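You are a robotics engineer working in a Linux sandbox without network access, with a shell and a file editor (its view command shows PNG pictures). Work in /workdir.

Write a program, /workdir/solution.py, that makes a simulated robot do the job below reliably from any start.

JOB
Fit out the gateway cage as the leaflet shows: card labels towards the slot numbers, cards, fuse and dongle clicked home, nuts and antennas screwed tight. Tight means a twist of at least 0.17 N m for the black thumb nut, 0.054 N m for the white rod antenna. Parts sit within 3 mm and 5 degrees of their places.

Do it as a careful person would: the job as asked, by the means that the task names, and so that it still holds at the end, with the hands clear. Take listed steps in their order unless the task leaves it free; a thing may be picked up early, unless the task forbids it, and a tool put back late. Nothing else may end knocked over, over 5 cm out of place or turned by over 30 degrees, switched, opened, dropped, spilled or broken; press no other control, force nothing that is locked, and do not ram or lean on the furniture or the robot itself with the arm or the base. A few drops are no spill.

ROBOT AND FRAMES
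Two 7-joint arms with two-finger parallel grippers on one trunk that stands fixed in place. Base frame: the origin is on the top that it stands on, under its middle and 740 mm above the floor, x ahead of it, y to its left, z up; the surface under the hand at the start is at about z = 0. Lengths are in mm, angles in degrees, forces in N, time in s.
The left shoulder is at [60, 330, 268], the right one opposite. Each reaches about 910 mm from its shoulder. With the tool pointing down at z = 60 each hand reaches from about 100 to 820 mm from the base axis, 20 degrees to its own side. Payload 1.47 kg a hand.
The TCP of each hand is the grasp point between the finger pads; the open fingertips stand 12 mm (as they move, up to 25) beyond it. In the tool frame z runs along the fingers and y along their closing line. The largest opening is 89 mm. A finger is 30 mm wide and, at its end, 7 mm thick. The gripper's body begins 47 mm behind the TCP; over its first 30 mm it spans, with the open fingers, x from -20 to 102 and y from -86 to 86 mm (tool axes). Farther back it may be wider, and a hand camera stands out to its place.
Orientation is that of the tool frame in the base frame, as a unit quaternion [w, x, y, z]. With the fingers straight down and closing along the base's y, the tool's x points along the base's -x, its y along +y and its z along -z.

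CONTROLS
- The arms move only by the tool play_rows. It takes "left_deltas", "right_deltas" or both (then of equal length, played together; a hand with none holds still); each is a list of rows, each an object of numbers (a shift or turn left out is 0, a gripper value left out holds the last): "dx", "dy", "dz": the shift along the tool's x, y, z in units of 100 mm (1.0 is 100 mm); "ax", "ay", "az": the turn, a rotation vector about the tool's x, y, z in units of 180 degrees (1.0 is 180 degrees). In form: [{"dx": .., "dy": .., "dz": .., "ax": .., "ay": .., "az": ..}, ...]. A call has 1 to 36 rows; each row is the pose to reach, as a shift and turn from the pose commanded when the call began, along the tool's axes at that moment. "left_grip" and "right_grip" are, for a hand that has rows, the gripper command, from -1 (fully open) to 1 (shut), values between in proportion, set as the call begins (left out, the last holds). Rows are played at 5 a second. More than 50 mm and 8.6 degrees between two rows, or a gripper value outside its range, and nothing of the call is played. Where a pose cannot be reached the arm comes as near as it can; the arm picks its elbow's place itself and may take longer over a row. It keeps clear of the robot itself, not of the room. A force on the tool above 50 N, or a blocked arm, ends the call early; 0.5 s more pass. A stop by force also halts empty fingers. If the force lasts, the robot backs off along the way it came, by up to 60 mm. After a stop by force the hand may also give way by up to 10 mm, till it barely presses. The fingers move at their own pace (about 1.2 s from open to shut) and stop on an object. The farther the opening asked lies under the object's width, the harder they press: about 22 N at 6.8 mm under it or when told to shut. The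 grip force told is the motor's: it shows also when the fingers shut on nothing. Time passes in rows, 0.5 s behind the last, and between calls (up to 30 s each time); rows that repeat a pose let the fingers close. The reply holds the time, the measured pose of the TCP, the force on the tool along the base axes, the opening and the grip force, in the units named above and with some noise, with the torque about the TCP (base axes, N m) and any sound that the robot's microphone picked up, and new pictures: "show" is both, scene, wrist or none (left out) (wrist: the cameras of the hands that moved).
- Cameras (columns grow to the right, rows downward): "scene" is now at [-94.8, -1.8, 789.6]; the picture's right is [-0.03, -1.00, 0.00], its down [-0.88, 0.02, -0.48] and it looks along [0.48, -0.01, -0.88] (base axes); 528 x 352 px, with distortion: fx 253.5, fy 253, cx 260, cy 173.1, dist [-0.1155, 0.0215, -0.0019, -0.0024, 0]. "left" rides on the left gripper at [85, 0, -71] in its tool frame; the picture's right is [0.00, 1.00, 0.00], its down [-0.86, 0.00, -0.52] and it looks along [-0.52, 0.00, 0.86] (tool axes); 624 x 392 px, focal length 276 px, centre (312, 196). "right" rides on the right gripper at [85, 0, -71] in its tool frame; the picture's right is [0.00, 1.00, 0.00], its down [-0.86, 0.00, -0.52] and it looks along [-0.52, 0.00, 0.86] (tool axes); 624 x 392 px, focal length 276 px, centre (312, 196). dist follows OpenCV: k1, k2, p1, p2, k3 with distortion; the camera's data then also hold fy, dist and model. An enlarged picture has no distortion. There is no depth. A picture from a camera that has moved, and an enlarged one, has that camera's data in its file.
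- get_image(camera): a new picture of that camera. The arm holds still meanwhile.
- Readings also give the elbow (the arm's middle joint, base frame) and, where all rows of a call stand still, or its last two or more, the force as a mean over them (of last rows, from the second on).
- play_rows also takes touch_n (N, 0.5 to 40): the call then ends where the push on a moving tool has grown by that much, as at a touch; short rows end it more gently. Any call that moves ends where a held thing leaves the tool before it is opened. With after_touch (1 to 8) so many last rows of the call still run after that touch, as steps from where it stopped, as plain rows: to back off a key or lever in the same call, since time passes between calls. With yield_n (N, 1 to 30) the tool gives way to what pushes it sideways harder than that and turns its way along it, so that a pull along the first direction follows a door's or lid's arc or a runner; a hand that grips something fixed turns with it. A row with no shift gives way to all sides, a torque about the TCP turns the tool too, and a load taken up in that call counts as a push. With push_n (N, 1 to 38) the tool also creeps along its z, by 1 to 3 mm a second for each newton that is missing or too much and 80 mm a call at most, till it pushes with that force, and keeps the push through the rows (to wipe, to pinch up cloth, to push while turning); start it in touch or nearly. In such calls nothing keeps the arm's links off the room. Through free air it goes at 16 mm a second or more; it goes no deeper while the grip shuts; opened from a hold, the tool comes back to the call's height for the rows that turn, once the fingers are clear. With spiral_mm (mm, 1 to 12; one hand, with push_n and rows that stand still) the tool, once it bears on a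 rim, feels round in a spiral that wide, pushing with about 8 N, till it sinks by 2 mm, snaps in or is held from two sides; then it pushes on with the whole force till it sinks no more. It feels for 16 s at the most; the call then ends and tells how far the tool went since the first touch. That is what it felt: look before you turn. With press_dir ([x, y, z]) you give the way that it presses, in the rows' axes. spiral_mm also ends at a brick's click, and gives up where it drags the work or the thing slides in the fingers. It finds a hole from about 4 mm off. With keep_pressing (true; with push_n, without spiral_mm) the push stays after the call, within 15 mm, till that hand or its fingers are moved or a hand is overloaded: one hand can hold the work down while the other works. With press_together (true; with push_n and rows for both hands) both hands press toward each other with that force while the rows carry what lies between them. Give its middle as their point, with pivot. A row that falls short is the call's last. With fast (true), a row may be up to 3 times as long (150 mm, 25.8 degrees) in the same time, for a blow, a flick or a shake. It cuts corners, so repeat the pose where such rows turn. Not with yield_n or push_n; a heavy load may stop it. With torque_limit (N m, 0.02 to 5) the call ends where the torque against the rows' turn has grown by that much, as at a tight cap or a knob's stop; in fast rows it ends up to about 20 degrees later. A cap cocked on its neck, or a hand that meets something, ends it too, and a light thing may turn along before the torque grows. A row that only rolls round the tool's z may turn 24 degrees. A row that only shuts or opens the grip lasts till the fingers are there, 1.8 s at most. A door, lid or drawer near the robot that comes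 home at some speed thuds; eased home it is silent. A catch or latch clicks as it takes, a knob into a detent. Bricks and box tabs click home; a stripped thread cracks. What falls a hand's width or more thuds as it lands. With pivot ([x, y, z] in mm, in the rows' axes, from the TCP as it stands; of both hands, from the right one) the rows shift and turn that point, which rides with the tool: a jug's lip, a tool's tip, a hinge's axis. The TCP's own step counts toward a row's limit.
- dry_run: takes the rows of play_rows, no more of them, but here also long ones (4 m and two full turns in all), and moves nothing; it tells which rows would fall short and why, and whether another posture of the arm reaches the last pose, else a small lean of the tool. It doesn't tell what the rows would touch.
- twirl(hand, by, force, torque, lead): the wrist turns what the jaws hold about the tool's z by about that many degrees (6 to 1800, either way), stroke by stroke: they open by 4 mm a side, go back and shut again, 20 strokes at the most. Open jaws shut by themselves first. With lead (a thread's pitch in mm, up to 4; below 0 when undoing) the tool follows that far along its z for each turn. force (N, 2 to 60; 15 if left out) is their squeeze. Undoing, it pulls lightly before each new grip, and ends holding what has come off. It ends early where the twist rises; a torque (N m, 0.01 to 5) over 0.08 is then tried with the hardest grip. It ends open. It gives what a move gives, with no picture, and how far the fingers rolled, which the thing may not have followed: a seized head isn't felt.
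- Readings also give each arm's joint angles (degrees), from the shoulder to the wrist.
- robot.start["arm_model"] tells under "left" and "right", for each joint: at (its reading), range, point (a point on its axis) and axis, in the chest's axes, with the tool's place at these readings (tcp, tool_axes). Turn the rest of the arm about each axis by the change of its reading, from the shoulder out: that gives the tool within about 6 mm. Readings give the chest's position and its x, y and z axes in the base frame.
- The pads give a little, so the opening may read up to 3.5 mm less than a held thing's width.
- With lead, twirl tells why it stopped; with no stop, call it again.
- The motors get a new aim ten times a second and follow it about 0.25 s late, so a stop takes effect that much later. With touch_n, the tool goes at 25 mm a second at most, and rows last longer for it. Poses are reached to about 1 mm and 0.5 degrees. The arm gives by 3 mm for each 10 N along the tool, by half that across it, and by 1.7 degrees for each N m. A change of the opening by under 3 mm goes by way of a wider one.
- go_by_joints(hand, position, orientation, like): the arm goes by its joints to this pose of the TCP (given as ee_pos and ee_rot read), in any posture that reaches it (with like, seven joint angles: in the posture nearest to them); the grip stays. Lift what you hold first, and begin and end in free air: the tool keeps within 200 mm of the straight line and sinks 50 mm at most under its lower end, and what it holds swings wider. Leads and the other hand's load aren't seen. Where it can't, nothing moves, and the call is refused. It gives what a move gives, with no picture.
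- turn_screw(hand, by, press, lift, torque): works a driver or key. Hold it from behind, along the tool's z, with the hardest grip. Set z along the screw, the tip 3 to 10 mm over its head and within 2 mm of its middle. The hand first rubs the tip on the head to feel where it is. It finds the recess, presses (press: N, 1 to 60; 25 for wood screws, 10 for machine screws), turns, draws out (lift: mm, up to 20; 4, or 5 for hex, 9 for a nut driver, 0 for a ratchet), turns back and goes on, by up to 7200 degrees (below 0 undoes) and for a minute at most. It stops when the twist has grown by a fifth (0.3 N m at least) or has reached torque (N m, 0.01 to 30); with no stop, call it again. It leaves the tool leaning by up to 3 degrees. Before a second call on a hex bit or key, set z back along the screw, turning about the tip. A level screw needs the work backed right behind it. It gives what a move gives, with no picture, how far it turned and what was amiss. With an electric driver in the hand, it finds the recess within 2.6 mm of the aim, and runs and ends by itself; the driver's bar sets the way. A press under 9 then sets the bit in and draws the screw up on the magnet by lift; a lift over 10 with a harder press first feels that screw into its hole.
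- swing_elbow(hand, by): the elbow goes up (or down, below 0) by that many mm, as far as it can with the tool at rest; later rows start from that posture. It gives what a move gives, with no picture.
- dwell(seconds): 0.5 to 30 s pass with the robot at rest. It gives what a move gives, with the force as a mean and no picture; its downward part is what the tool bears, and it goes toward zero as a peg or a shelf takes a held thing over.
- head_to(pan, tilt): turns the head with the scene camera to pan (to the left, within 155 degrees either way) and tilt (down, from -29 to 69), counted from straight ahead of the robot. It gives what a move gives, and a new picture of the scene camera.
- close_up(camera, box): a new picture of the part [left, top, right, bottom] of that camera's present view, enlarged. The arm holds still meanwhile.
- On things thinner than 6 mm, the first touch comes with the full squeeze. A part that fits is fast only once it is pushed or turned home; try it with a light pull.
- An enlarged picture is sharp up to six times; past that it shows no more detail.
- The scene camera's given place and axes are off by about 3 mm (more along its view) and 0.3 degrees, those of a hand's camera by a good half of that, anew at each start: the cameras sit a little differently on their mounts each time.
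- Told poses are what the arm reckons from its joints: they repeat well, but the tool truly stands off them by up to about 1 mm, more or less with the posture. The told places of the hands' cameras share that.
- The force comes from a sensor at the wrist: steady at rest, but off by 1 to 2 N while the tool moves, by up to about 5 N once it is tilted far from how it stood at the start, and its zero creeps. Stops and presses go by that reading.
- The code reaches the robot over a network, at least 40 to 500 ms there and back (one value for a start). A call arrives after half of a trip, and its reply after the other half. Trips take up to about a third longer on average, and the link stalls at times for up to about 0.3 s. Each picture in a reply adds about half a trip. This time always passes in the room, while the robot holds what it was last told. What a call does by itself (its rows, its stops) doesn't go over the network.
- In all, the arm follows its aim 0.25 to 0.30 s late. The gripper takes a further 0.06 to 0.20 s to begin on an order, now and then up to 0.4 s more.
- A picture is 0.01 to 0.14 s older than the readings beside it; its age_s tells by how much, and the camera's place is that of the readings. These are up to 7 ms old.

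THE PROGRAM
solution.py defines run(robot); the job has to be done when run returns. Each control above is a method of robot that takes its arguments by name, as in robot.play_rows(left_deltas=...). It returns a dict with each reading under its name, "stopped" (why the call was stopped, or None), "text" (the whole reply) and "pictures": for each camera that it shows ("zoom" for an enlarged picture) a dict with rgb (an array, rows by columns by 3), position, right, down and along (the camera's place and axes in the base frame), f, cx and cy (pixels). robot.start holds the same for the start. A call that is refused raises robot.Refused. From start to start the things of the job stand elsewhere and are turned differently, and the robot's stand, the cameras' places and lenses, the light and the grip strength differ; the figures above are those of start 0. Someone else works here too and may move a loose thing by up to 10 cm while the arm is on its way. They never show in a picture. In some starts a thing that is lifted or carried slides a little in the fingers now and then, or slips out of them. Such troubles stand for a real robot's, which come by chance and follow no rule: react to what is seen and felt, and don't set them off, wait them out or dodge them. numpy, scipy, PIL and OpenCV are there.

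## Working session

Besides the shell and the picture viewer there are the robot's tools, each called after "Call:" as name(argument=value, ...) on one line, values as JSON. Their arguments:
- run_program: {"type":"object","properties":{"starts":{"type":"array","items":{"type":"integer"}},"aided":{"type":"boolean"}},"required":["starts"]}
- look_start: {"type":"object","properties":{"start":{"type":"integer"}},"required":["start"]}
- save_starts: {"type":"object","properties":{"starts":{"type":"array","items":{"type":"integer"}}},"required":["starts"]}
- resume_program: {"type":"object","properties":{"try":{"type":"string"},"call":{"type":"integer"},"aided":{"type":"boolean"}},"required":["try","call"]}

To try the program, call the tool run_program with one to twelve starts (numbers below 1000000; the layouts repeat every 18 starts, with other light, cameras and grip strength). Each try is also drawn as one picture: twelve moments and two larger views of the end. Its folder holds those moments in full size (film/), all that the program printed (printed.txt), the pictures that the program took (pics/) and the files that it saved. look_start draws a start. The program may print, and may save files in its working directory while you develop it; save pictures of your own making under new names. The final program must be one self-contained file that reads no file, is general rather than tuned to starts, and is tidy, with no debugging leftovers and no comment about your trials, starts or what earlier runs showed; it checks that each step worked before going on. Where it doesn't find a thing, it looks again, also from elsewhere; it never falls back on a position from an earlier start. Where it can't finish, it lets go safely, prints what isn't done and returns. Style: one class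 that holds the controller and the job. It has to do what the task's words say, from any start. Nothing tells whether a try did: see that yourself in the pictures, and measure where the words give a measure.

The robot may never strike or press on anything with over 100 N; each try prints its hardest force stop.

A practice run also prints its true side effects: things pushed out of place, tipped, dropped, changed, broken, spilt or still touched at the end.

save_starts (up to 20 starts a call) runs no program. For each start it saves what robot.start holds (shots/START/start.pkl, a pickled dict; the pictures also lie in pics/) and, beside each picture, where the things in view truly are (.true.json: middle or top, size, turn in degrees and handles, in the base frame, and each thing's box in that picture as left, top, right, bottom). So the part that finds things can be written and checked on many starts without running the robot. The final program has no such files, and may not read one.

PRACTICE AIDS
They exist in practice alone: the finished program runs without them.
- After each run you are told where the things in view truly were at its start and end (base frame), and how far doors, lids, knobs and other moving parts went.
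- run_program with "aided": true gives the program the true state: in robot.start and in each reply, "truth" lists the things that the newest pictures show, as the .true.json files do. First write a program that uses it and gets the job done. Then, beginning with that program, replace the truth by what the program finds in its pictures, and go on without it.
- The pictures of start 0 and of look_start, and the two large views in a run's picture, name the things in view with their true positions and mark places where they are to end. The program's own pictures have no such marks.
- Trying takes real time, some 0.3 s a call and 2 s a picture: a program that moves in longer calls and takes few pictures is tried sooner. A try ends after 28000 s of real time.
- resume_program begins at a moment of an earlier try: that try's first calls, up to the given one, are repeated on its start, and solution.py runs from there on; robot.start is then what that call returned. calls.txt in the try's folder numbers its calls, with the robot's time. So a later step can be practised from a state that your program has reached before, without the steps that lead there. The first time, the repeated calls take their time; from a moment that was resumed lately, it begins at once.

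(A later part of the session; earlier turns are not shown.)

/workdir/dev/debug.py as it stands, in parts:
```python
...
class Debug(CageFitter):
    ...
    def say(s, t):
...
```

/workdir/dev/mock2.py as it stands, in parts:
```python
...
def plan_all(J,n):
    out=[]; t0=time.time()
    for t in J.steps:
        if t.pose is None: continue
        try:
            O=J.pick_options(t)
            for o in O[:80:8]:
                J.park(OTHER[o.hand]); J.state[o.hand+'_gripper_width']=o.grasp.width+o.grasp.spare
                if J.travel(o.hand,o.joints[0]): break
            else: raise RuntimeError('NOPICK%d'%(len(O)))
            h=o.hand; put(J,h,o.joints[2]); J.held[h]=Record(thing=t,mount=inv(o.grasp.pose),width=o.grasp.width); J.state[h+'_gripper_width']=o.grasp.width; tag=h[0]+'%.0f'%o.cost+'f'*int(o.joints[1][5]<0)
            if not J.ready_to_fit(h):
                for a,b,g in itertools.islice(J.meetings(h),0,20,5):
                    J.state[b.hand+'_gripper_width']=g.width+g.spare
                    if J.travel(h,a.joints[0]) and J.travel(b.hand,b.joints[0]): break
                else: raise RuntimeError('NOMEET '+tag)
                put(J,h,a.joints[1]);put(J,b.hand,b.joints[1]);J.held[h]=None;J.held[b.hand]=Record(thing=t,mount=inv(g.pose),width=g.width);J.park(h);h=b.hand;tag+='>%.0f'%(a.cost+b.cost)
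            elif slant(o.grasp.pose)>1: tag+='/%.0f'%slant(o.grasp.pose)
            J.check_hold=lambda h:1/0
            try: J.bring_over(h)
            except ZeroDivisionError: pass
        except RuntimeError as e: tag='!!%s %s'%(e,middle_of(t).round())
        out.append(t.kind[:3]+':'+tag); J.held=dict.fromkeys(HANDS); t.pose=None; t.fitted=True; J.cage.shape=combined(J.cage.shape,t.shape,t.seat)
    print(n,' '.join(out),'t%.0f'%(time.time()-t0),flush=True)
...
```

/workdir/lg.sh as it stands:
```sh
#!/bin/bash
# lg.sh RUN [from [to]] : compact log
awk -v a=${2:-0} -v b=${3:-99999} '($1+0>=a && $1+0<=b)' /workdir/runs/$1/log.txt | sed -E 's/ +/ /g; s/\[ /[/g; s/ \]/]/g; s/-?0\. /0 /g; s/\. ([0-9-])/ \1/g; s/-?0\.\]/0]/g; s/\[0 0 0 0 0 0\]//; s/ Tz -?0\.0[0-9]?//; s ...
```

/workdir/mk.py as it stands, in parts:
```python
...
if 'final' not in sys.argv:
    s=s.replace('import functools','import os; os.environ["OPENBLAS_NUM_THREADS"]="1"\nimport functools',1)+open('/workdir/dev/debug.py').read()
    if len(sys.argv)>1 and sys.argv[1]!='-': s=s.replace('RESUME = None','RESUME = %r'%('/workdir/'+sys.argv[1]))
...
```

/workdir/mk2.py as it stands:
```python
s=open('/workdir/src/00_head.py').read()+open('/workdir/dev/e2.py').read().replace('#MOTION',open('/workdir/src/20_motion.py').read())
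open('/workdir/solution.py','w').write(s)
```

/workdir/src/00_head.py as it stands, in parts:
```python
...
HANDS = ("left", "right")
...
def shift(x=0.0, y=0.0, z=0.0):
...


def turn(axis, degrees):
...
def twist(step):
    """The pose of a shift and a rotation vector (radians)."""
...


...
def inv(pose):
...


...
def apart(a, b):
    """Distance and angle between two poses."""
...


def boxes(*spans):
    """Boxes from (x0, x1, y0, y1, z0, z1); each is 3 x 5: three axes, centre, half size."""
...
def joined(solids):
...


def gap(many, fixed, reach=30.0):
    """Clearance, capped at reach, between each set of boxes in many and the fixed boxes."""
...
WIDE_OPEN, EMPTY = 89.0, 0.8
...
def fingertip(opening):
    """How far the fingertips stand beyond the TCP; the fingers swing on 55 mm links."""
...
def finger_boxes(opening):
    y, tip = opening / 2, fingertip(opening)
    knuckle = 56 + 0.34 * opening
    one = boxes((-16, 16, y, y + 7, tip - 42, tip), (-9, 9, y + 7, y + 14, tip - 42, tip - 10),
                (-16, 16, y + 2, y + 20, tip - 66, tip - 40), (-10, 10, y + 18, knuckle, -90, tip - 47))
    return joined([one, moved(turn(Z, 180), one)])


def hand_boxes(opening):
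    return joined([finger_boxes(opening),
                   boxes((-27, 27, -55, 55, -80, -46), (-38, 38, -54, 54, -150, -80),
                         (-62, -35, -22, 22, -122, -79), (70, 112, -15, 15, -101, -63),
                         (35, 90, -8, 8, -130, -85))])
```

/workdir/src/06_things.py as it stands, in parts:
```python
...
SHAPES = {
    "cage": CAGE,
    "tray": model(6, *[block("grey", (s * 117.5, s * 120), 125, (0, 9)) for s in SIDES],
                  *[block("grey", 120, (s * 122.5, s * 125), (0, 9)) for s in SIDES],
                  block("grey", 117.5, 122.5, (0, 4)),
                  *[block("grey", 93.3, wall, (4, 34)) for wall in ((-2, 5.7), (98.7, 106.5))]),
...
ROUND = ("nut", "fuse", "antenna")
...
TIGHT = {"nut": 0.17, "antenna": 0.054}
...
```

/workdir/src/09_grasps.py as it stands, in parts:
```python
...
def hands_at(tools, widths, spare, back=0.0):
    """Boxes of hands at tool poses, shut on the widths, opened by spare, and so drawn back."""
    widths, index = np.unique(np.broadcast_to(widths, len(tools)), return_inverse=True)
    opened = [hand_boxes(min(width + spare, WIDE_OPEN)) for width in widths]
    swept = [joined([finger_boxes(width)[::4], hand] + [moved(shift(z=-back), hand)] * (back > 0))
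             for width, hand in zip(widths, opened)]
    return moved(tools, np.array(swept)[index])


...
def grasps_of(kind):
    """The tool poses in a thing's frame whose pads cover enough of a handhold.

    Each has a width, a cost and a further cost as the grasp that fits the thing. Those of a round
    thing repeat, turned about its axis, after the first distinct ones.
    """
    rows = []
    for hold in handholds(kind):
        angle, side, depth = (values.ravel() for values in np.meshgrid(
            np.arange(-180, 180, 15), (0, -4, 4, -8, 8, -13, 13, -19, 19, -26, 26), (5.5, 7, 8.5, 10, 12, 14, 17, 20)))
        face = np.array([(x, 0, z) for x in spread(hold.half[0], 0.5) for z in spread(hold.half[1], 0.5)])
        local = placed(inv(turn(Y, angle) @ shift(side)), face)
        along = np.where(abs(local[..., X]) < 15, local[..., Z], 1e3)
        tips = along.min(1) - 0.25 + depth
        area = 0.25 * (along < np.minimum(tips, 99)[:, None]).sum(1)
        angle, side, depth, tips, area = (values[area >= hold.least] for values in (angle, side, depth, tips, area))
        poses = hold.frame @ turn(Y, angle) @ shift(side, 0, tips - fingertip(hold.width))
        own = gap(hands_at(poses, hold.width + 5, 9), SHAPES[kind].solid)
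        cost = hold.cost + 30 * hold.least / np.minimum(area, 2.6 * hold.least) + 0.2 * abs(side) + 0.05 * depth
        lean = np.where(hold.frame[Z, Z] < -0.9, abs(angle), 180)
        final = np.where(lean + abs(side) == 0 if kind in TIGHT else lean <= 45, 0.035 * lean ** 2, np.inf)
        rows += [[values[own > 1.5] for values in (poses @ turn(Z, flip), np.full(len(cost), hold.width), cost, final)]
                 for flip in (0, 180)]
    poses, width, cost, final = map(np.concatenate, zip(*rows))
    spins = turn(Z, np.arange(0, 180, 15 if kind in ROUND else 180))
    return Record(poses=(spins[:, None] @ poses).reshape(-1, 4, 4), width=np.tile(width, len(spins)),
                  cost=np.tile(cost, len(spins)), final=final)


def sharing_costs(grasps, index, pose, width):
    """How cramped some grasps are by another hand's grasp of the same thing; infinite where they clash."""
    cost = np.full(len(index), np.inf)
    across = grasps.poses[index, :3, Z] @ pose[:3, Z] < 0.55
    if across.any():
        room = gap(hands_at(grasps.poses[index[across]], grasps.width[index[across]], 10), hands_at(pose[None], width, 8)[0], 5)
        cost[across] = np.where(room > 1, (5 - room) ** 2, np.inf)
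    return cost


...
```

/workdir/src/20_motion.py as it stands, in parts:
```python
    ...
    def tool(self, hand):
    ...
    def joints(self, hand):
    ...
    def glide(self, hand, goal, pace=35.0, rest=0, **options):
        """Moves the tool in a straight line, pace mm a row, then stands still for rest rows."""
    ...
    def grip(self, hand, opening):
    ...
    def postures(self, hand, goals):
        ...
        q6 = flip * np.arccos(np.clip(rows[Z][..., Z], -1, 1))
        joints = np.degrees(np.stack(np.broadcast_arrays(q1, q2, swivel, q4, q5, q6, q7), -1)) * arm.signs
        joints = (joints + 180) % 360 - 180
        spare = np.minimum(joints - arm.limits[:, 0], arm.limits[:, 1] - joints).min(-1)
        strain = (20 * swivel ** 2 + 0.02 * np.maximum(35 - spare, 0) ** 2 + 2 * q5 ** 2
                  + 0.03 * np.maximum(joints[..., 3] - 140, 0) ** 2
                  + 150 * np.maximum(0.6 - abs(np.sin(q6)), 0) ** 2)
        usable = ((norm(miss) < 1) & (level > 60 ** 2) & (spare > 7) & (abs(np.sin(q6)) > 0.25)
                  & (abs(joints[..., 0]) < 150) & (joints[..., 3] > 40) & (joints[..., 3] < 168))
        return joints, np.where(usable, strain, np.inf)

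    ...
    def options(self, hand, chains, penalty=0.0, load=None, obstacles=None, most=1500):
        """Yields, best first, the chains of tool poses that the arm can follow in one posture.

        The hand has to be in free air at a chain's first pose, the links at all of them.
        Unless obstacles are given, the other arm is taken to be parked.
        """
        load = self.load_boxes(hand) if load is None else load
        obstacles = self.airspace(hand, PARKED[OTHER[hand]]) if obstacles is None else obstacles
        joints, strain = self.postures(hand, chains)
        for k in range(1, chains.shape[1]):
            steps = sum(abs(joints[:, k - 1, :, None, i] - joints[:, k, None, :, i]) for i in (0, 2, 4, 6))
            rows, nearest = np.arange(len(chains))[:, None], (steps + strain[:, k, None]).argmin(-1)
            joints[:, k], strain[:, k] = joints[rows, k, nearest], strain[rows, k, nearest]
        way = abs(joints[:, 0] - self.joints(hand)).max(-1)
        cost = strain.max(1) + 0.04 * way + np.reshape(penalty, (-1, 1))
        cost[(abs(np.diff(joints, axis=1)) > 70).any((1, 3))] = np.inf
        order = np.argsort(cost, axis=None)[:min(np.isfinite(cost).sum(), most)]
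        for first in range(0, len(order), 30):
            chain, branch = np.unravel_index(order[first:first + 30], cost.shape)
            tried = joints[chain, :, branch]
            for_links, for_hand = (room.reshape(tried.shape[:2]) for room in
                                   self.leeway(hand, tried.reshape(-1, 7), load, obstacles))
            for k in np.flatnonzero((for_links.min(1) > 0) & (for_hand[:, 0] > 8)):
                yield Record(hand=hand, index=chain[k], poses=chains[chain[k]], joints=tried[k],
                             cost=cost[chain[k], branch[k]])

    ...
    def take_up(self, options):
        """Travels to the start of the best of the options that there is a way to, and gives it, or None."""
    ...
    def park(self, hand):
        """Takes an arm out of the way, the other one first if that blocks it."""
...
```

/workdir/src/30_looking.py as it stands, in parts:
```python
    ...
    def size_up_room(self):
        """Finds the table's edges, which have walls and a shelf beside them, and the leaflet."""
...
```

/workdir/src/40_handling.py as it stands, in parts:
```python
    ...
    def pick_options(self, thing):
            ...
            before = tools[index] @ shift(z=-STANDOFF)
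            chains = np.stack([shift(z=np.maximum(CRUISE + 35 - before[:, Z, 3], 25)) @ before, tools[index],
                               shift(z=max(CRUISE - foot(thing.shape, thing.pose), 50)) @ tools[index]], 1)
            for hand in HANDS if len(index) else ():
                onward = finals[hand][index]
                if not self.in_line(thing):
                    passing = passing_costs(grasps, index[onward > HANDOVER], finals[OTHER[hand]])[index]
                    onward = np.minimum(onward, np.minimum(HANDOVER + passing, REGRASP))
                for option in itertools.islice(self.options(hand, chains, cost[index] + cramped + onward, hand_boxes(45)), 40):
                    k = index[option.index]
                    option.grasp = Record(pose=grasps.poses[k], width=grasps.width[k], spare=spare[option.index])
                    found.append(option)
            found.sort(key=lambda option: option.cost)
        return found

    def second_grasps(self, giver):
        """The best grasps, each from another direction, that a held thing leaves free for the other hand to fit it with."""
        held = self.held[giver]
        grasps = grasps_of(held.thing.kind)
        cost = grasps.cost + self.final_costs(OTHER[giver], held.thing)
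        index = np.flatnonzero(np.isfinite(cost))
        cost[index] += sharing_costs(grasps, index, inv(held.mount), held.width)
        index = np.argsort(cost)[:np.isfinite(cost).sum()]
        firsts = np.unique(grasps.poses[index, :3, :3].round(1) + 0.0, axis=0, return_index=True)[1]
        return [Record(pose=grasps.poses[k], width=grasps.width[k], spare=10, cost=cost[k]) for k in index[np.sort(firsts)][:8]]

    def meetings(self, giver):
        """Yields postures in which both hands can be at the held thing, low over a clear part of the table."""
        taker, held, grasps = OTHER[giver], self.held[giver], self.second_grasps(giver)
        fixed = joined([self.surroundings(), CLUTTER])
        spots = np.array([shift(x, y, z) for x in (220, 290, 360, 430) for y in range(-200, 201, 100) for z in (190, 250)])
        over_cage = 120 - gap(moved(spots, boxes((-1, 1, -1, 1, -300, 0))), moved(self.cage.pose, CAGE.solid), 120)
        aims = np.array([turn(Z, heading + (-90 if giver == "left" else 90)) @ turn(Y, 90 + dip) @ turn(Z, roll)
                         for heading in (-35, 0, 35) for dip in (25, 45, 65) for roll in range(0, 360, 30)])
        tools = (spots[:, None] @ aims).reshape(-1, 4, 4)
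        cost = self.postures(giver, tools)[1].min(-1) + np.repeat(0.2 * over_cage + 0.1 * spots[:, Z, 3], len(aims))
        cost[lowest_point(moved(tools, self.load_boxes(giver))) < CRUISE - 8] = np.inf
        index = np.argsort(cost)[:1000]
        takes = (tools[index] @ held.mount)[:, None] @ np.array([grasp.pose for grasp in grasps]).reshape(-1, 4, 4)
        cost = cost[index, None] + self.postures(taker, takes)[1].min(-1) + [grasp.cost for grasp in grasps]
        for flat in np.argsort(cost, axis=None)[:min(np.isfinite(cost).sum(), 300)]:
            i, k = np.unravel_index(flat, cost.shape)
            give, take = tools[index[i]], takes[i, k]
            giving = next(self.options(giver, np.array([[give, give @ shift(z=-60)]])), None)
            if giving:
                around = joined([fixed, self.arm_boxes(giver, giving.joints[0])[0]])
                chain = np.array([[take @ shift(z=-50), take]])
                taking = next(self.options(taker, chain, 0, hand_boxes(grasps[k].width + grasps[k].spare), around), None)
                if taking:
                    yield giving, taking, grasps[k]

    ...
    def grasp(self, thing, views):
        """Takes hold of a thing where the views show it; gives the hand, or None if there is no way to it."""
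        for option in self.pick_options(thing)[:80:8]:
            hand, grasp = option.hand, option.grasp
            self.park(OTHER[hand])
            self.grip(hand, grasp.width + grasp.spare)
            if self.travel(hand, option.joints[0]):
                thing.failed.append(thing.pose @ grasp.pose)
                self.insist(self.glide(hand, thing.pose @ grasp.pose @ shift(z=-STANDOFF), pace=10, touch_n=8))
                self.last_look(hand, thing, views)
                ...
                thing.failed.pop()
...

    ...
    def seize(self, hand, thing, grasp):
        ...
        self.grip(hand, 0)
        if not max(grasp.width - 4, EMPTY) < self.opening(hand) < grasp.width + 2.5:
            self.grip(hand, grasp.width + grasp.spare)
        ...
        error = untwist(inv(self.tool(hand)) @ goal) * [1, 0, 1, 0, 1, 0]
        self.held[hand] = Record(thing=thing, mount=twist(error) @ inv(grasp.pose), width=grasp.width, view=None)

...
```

View /workdir/v/a.png

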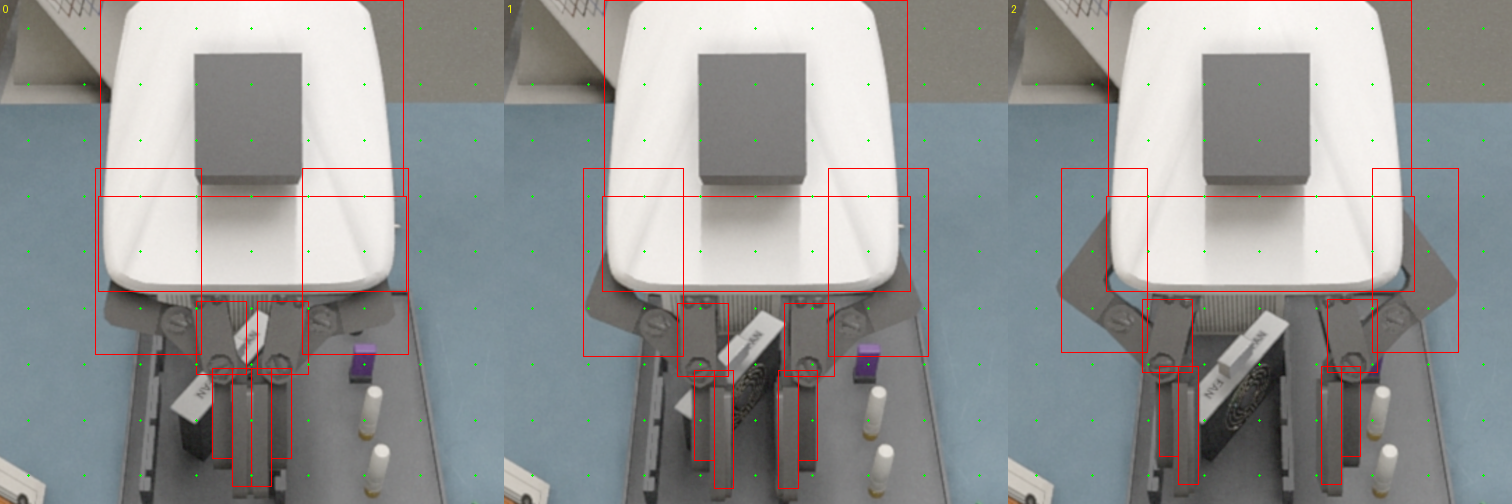

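```bash
cd /workdir && python - <<'E'
p='/workdir/src/00_head.py'
s=open(p).read()
a=s.index("    knuckle = 56"); b=s.index("    return joined([one")
s=s[:a]+'''    one = boxes((-15.5, 15.5, y, y + 7, tip - 42, tip), (-9, 9, y + 7, y + 14, tip - 42, tip - 9),
                (-16, 16, y + 2, y + 20, tip - 66, tip - 39), (-10, 10, y + 18, y + 34, -80, tip - 45),
                (-10, 10, y + 30, min(53 + 0.43 * opening, 87), -80, tip - 52 - 0.1 * opening))
'''+s[b:]
s=s.replace("boxes((-27, 27, -55, 55, -80, -46), (-38, 38, -54, 54, -150, -80),","boxes((-27, 27, -53, 53, -80, -47), (-38, 38, -52, 52, -150, -80),")
open(p,'w').write(s)
p='/workdir/src/09_grasps.py'
s=open(p).read()
s=s.replace("finger_boxes(width)[::4]","finger_boxes(width)[::5]")
a=s.index("        poses = hold.frame @ turn(Y, angle) @ shift(side"); b=s.index("def sharing_costs")
s=s[:a]+'''        pads, to_tcp = hold.frame @ turn(Y, angle) @ shift(side, 0, tips - 4), shift(z=4 - fingertip(hold.width))
        cost = hold.cost + 30 * hold.least / np.minimum(area, 2.6 * hold.least) + 0.2 * abs(side) + 0.05 * depth
        lean = np.where(hold.frame[Z, Z] < -0.9, abs(angle), 180)
        final = np.where(lean + abs(side) == 0 if kind in TIGHT else lean <= 45, 0.035 * lean ** 2, np.inf)
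        for skew, flip in itertools.product((0, -12, 12, -22, 22) if hold.width < 5 else (0,), turn(Z, [0, 180])):
            poses = pads @ turn(X, skew) @ to_tcp @ flip
            free = gap(hands_at(poses, hold.width + 6 + abs(skew) / 3, 8 - abs(skew) / 3), SHAPES[kind].solid) > 1.3
            rows.append([values[free] for values in (poses, pads @ to_tcp @ flip, np.full(len(cost), hold.width),
                                                     cost + 2.5 * abs(skew), final)])
    poses, settled, width, cost, final = map(np.concatenate, zip(*rows))
    spins = turn(Z, np.arange(0, 180, 15 if kind in ROUND else 180))[:, None]
    return Record(poses=np.vstack(spins @ poses), settled=np.vstack(spins @ settled), width=np.tile(width, len(spins)),
                  cost=np.tile(cost, len(spins)), final=final)


def one_grasp(grasps, index, spare):
    return Record(pose=grasps.poses[index], settled=grasps.settled[index], width=grasps.width[index],
                  opening=min(grasps.width[index] + spare, WIDE_OPEN))


'''+s[b:]
s=s.replace('''    Each has a width, a cost and a further cost as the grasp that fits the thing. Those of a round
    thing repeat, turned about its axis, after the first distinct ones.
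''','''    Each has a width, a cost and a further cost as the grasp that fits the thing. A thin plate may
    be pinched askew: it settles between the pads as it is lifted. The grasps of a round thing
    repeat, turned about its axis, after the first distinct ones.
''')
open(p,'w').write(s)
p='/workdir/src/40_handling.py'
s=open(p).read()
s=s.replace('''                    k = index[option.index]
                    option.grasp = Record(pose=grasps.poses[k], width=grasps.width[k], spare=spare[option.index])
''','''                    option.grasp = one_grasp(grasps, index[option.index], spare[option.index])
''').replace("onward, hand_boxes(45))","onward, hand_boxes(16))")
s=s.replace("[Record(pose=grasps.poses[k], width=grasps.width[k], spare=10, cost=cost[k]) for k in","[Record(**vars(one_grasp(grasps, k, 10)), cost=cost[k]) for k in")
s=s.replace("grasps[k].width + grasps[k].spare","grasps[k].opening").replace("grasp.width + grasp.spare","grasp.opening")
s=s.replace("twist(error) @ inv(grasp.pose)","twist(error) @ inv(grasp.settled)").replace("< grasp.width + 2.5:","< max(grasp.width + 2.5, 7):")
open(p,'w').write(s)
p='/workdir/src/20_motion.py'
s=open(p).read()
s=s.replace(" & (joints[..., 3] < 168)","").replace("(for_hand[:, 0] > 8)","(for_hand[:, 0] > 5)")
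open(p,'w').write(s)
for p in ('dev/mock2.py','dev/debug.py'):
    s=open(p).read().replace("o.grasp.width+o.grasp.spare","o.grasp.opening").replace("g.width+g.spare","g.opening").replace("grasp.spare","grasp.opening").replace("mount=inv(o.grasp.pose)","mount=inv(o.grasp.settled)")
    open(p,'w').write(s)
E
cat > dev/x3.py <<'E'
s.size_up_room()
for h in HANDS: s.park(h); s.grip(h,0)
h='right'
for r,fl in ((270,0),(250,0),(250,1),(225,1),(190,1),(150,1),(120,1)):
    T=shift(60+r*.4,-330-r*.92,50)@turn(Z,np.arange(0,360,30))@turn(X,180)
    O=[o for o in itertools.islice(s.options(h,np.stack([shift(z=115)@T,T],1)),200) if (o.joints[0][5]<0)==fl]
    if not O: s.say('%d %d none'%(r,fl)); continue
    o=s.take_up(O)
    if not o: s.say('%d %d no way'%(r,fl)); continue
    s.say('r %d cost %.0f plan %s %s'%(r,o.cost,o.joints[0].round(),o.joints[1].round()))
    t='got %s'%s.joints(h).round()
    for k in (1,0):
        s.glide(h,o.poses[k],pace=10,touch_n=8); t+=' %s %s'%(s.joints(h).round(),np.round(apart(s.tool(h),o.poses[k]),1))
    s.say(t)
E
python mk.py - dev/x3.py
```

```text
1816 lines
```

Call:
run_program(starts=[0], aided=true)

```text
start 0: the program ran to its end; ended at 59 s after 17 calls; force stops 0; side effects: none; picture: runs/017_start0/film.png
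truly, at the start (base frame, mm): gateway cage middle [336.0, -60.0, 51.0], turned -90.0 degrees; white dust filter middle [408.0, -421.0, 48.0], turned -90.0 degrees; fan cassette middle [397.0, -336.0, 48.0], turned -36.0 degrees; lock bar middle [264.0, 224.0, 16.0], turned -90.0 degrees; red supply card middle [408.0, 185.0, 48.0], turned -90.0 degrees; green input card middle [206.0, -186.0, 12.0], turned 167.0 degrees; yellow radio card middle [489.0, 351.0, 49.0], turned 133.0 degrees; black logic card middle [429.0, -201.0, 38.0], turned -89.0 degrees; green input card middle [359.0, 130.0, 48.0], turned -73.0 degrees; blue network card middle [485.0, 60.0, 12.0], turned -25.0 degrees; orange radio card middle [408.0, 224.0, 48.0], turned -90.0 degrees; black thumb nut middle [189.0, -48.0, 9.0], turned -115.0 degrees; black thumb nut middle [163.0, 206.0, 9.0], turned 164.0 degrees; brown fuse carrier middle [486.0, -75.0, 17.0], turned -39.0 degrees; purple licence dongle middle [286.0, -370.0, 26.0], turned -90.0 degrees; white rod antenna middle [286.0, -265.0, 36.0], turned -90.0 degrees
truly, at the end (base frame, mm): gateway cage middle [336.0, -60.0, 51.0], turned -90.0 degrees; white dust filter middle [408.0, -421.0, 48.0], turned -90.0 degrees; fan cassette middle [397.0, -336.0, 48.0], turned -36.0 degrees; lock bar middle [264.0, 224.0, 16.0], turned -90.0 degrees; red supply card middle [408.0, 185.0, 48.0], turned -90.0 degrees; green input card middle [206.0, -186.0, 12.0], turned 167.0 degrees; yellow radio card middle [489.0, 351.0, 49.0], turned 133.0 degrees; black logic card middle [429.0, -201.0, 38.0], turned -89.0 degrees; green input card middle [359.0, 130.0, 48.0], turned -73.0 degrees; blue network card middle [485.0, 60.0, 12.0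], turned -25.0 degrees; orange radio card middle [408.0, 224.0, 48.0], turned -90.0 degrees; black thumb nut middle [189.0, -48.0, 9.0], turned -115.0 degrees; black thumb nut middle [163.0, 206.0, 9.0], turned 164.0 degrees; brown fuse carrier middle [486.0, -75.0, 17.0], turned -39.0 degrees; purple licence dongle middle [286.0, -370.0, 26.0], turned -90.0 degrees; white rod antenna middle [286.0, -265.0, 36.0], turned -90.0 degrees
```

```bash
cd /workdir && ./lg.sh 017_start0 | grep -E 'SAY|REFUS|\|'
```

```text
8 20 SAY r 270 cost 41 plan [-66 -37 0 160 0 57 -66.] [-66 -17 0 169 0 28 -66.]
10 31 SAY got [-68 -37 1 160 1 57 -68.] [-67 -17 0 169 0 28 -66.] [0.6 0.3] [-67 -37 0 160 0 57 -67.] [0.5 0.2]
11 32 SAY r 250 cost 48 plan [-66 -42 0 163 0 59 -66.] [-66 -21 0 173 0 29 -66.]
13 43 SAY got [-67 -42 0 163 0 59 -67.] [-66 -22 -1 173 -1 29 -66.] [0.9 0.3] [-65 -43 -2 163 -1 60 -65.] [0.6 0.2]
13 43 SAY 250 1 none
13 43 SAY 225 1 none
13 43 SAY 190 1 none
15 48 SAY r 150 cost 59 plan [-18 -37 -30 156 159 -58 -122.] [-14 -15 -42 164 159 -29 -126.]
17 59 SAY got [-15 -38 -31 157 158 -59 -119.] [-7 -18 -47 165 154 -30 -119.] [0.5 0.2] [-15 -38 -32 157 158 -59 -118.] [0.9 0.4]
17 59 SAY 120 1 none
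```

```bash
cd /workdir && ls && wc -l src/* dev/*.py
```

```text
data
dev
lg.sh
mk.py
mk2.py
mont.py
pics
runs
shots
solution.py
src
start0
t1.py
v
   185 src/00_head.py
    90 src/05_shapes.py
    59 src/06_things.py
   216 src/07_views.py
   204 src/08_search.py
   112 src/09_grasps.py
    45 src/10_class.py
   250 src/20_motion.py
   173 src/30_looking.py
   235 src/40_handling.py
   168 src/50_fitting.py
    49 dev/base.py
    30 dev/carve.py
    20 dev/carve2.py
    77 dev/debug.py
    27 dev/e1.py
    67 dev/e2.py
    26 dev/kin.py
    75 dev/lib0.py
    19 dev/lib1.py
    26 dev/mkdata.py
    13 dev/mkgt.py
    21 dev/mock.py
    51 dev/mock2.py
     8 dev/st.py
     8 dev/t10.py
    18 dev/t11.py
    11 dev/t12.py
     6 dev/t13.py
     7 dev/t14.py
    11 dev/t2.py
    10 dev/t3.py
     4 dev/t4.py
    24 dev/t5.py
    23 dev/t6.py
    14 dev/t7.py
    11 dev/t8.py
    22 dev/t9.py
    26 dev/vu.py
    17 dev/why.py
    25 dev/x1.py
    12 dev/x2.py
    14 dev/x3.py
  2509 total
```

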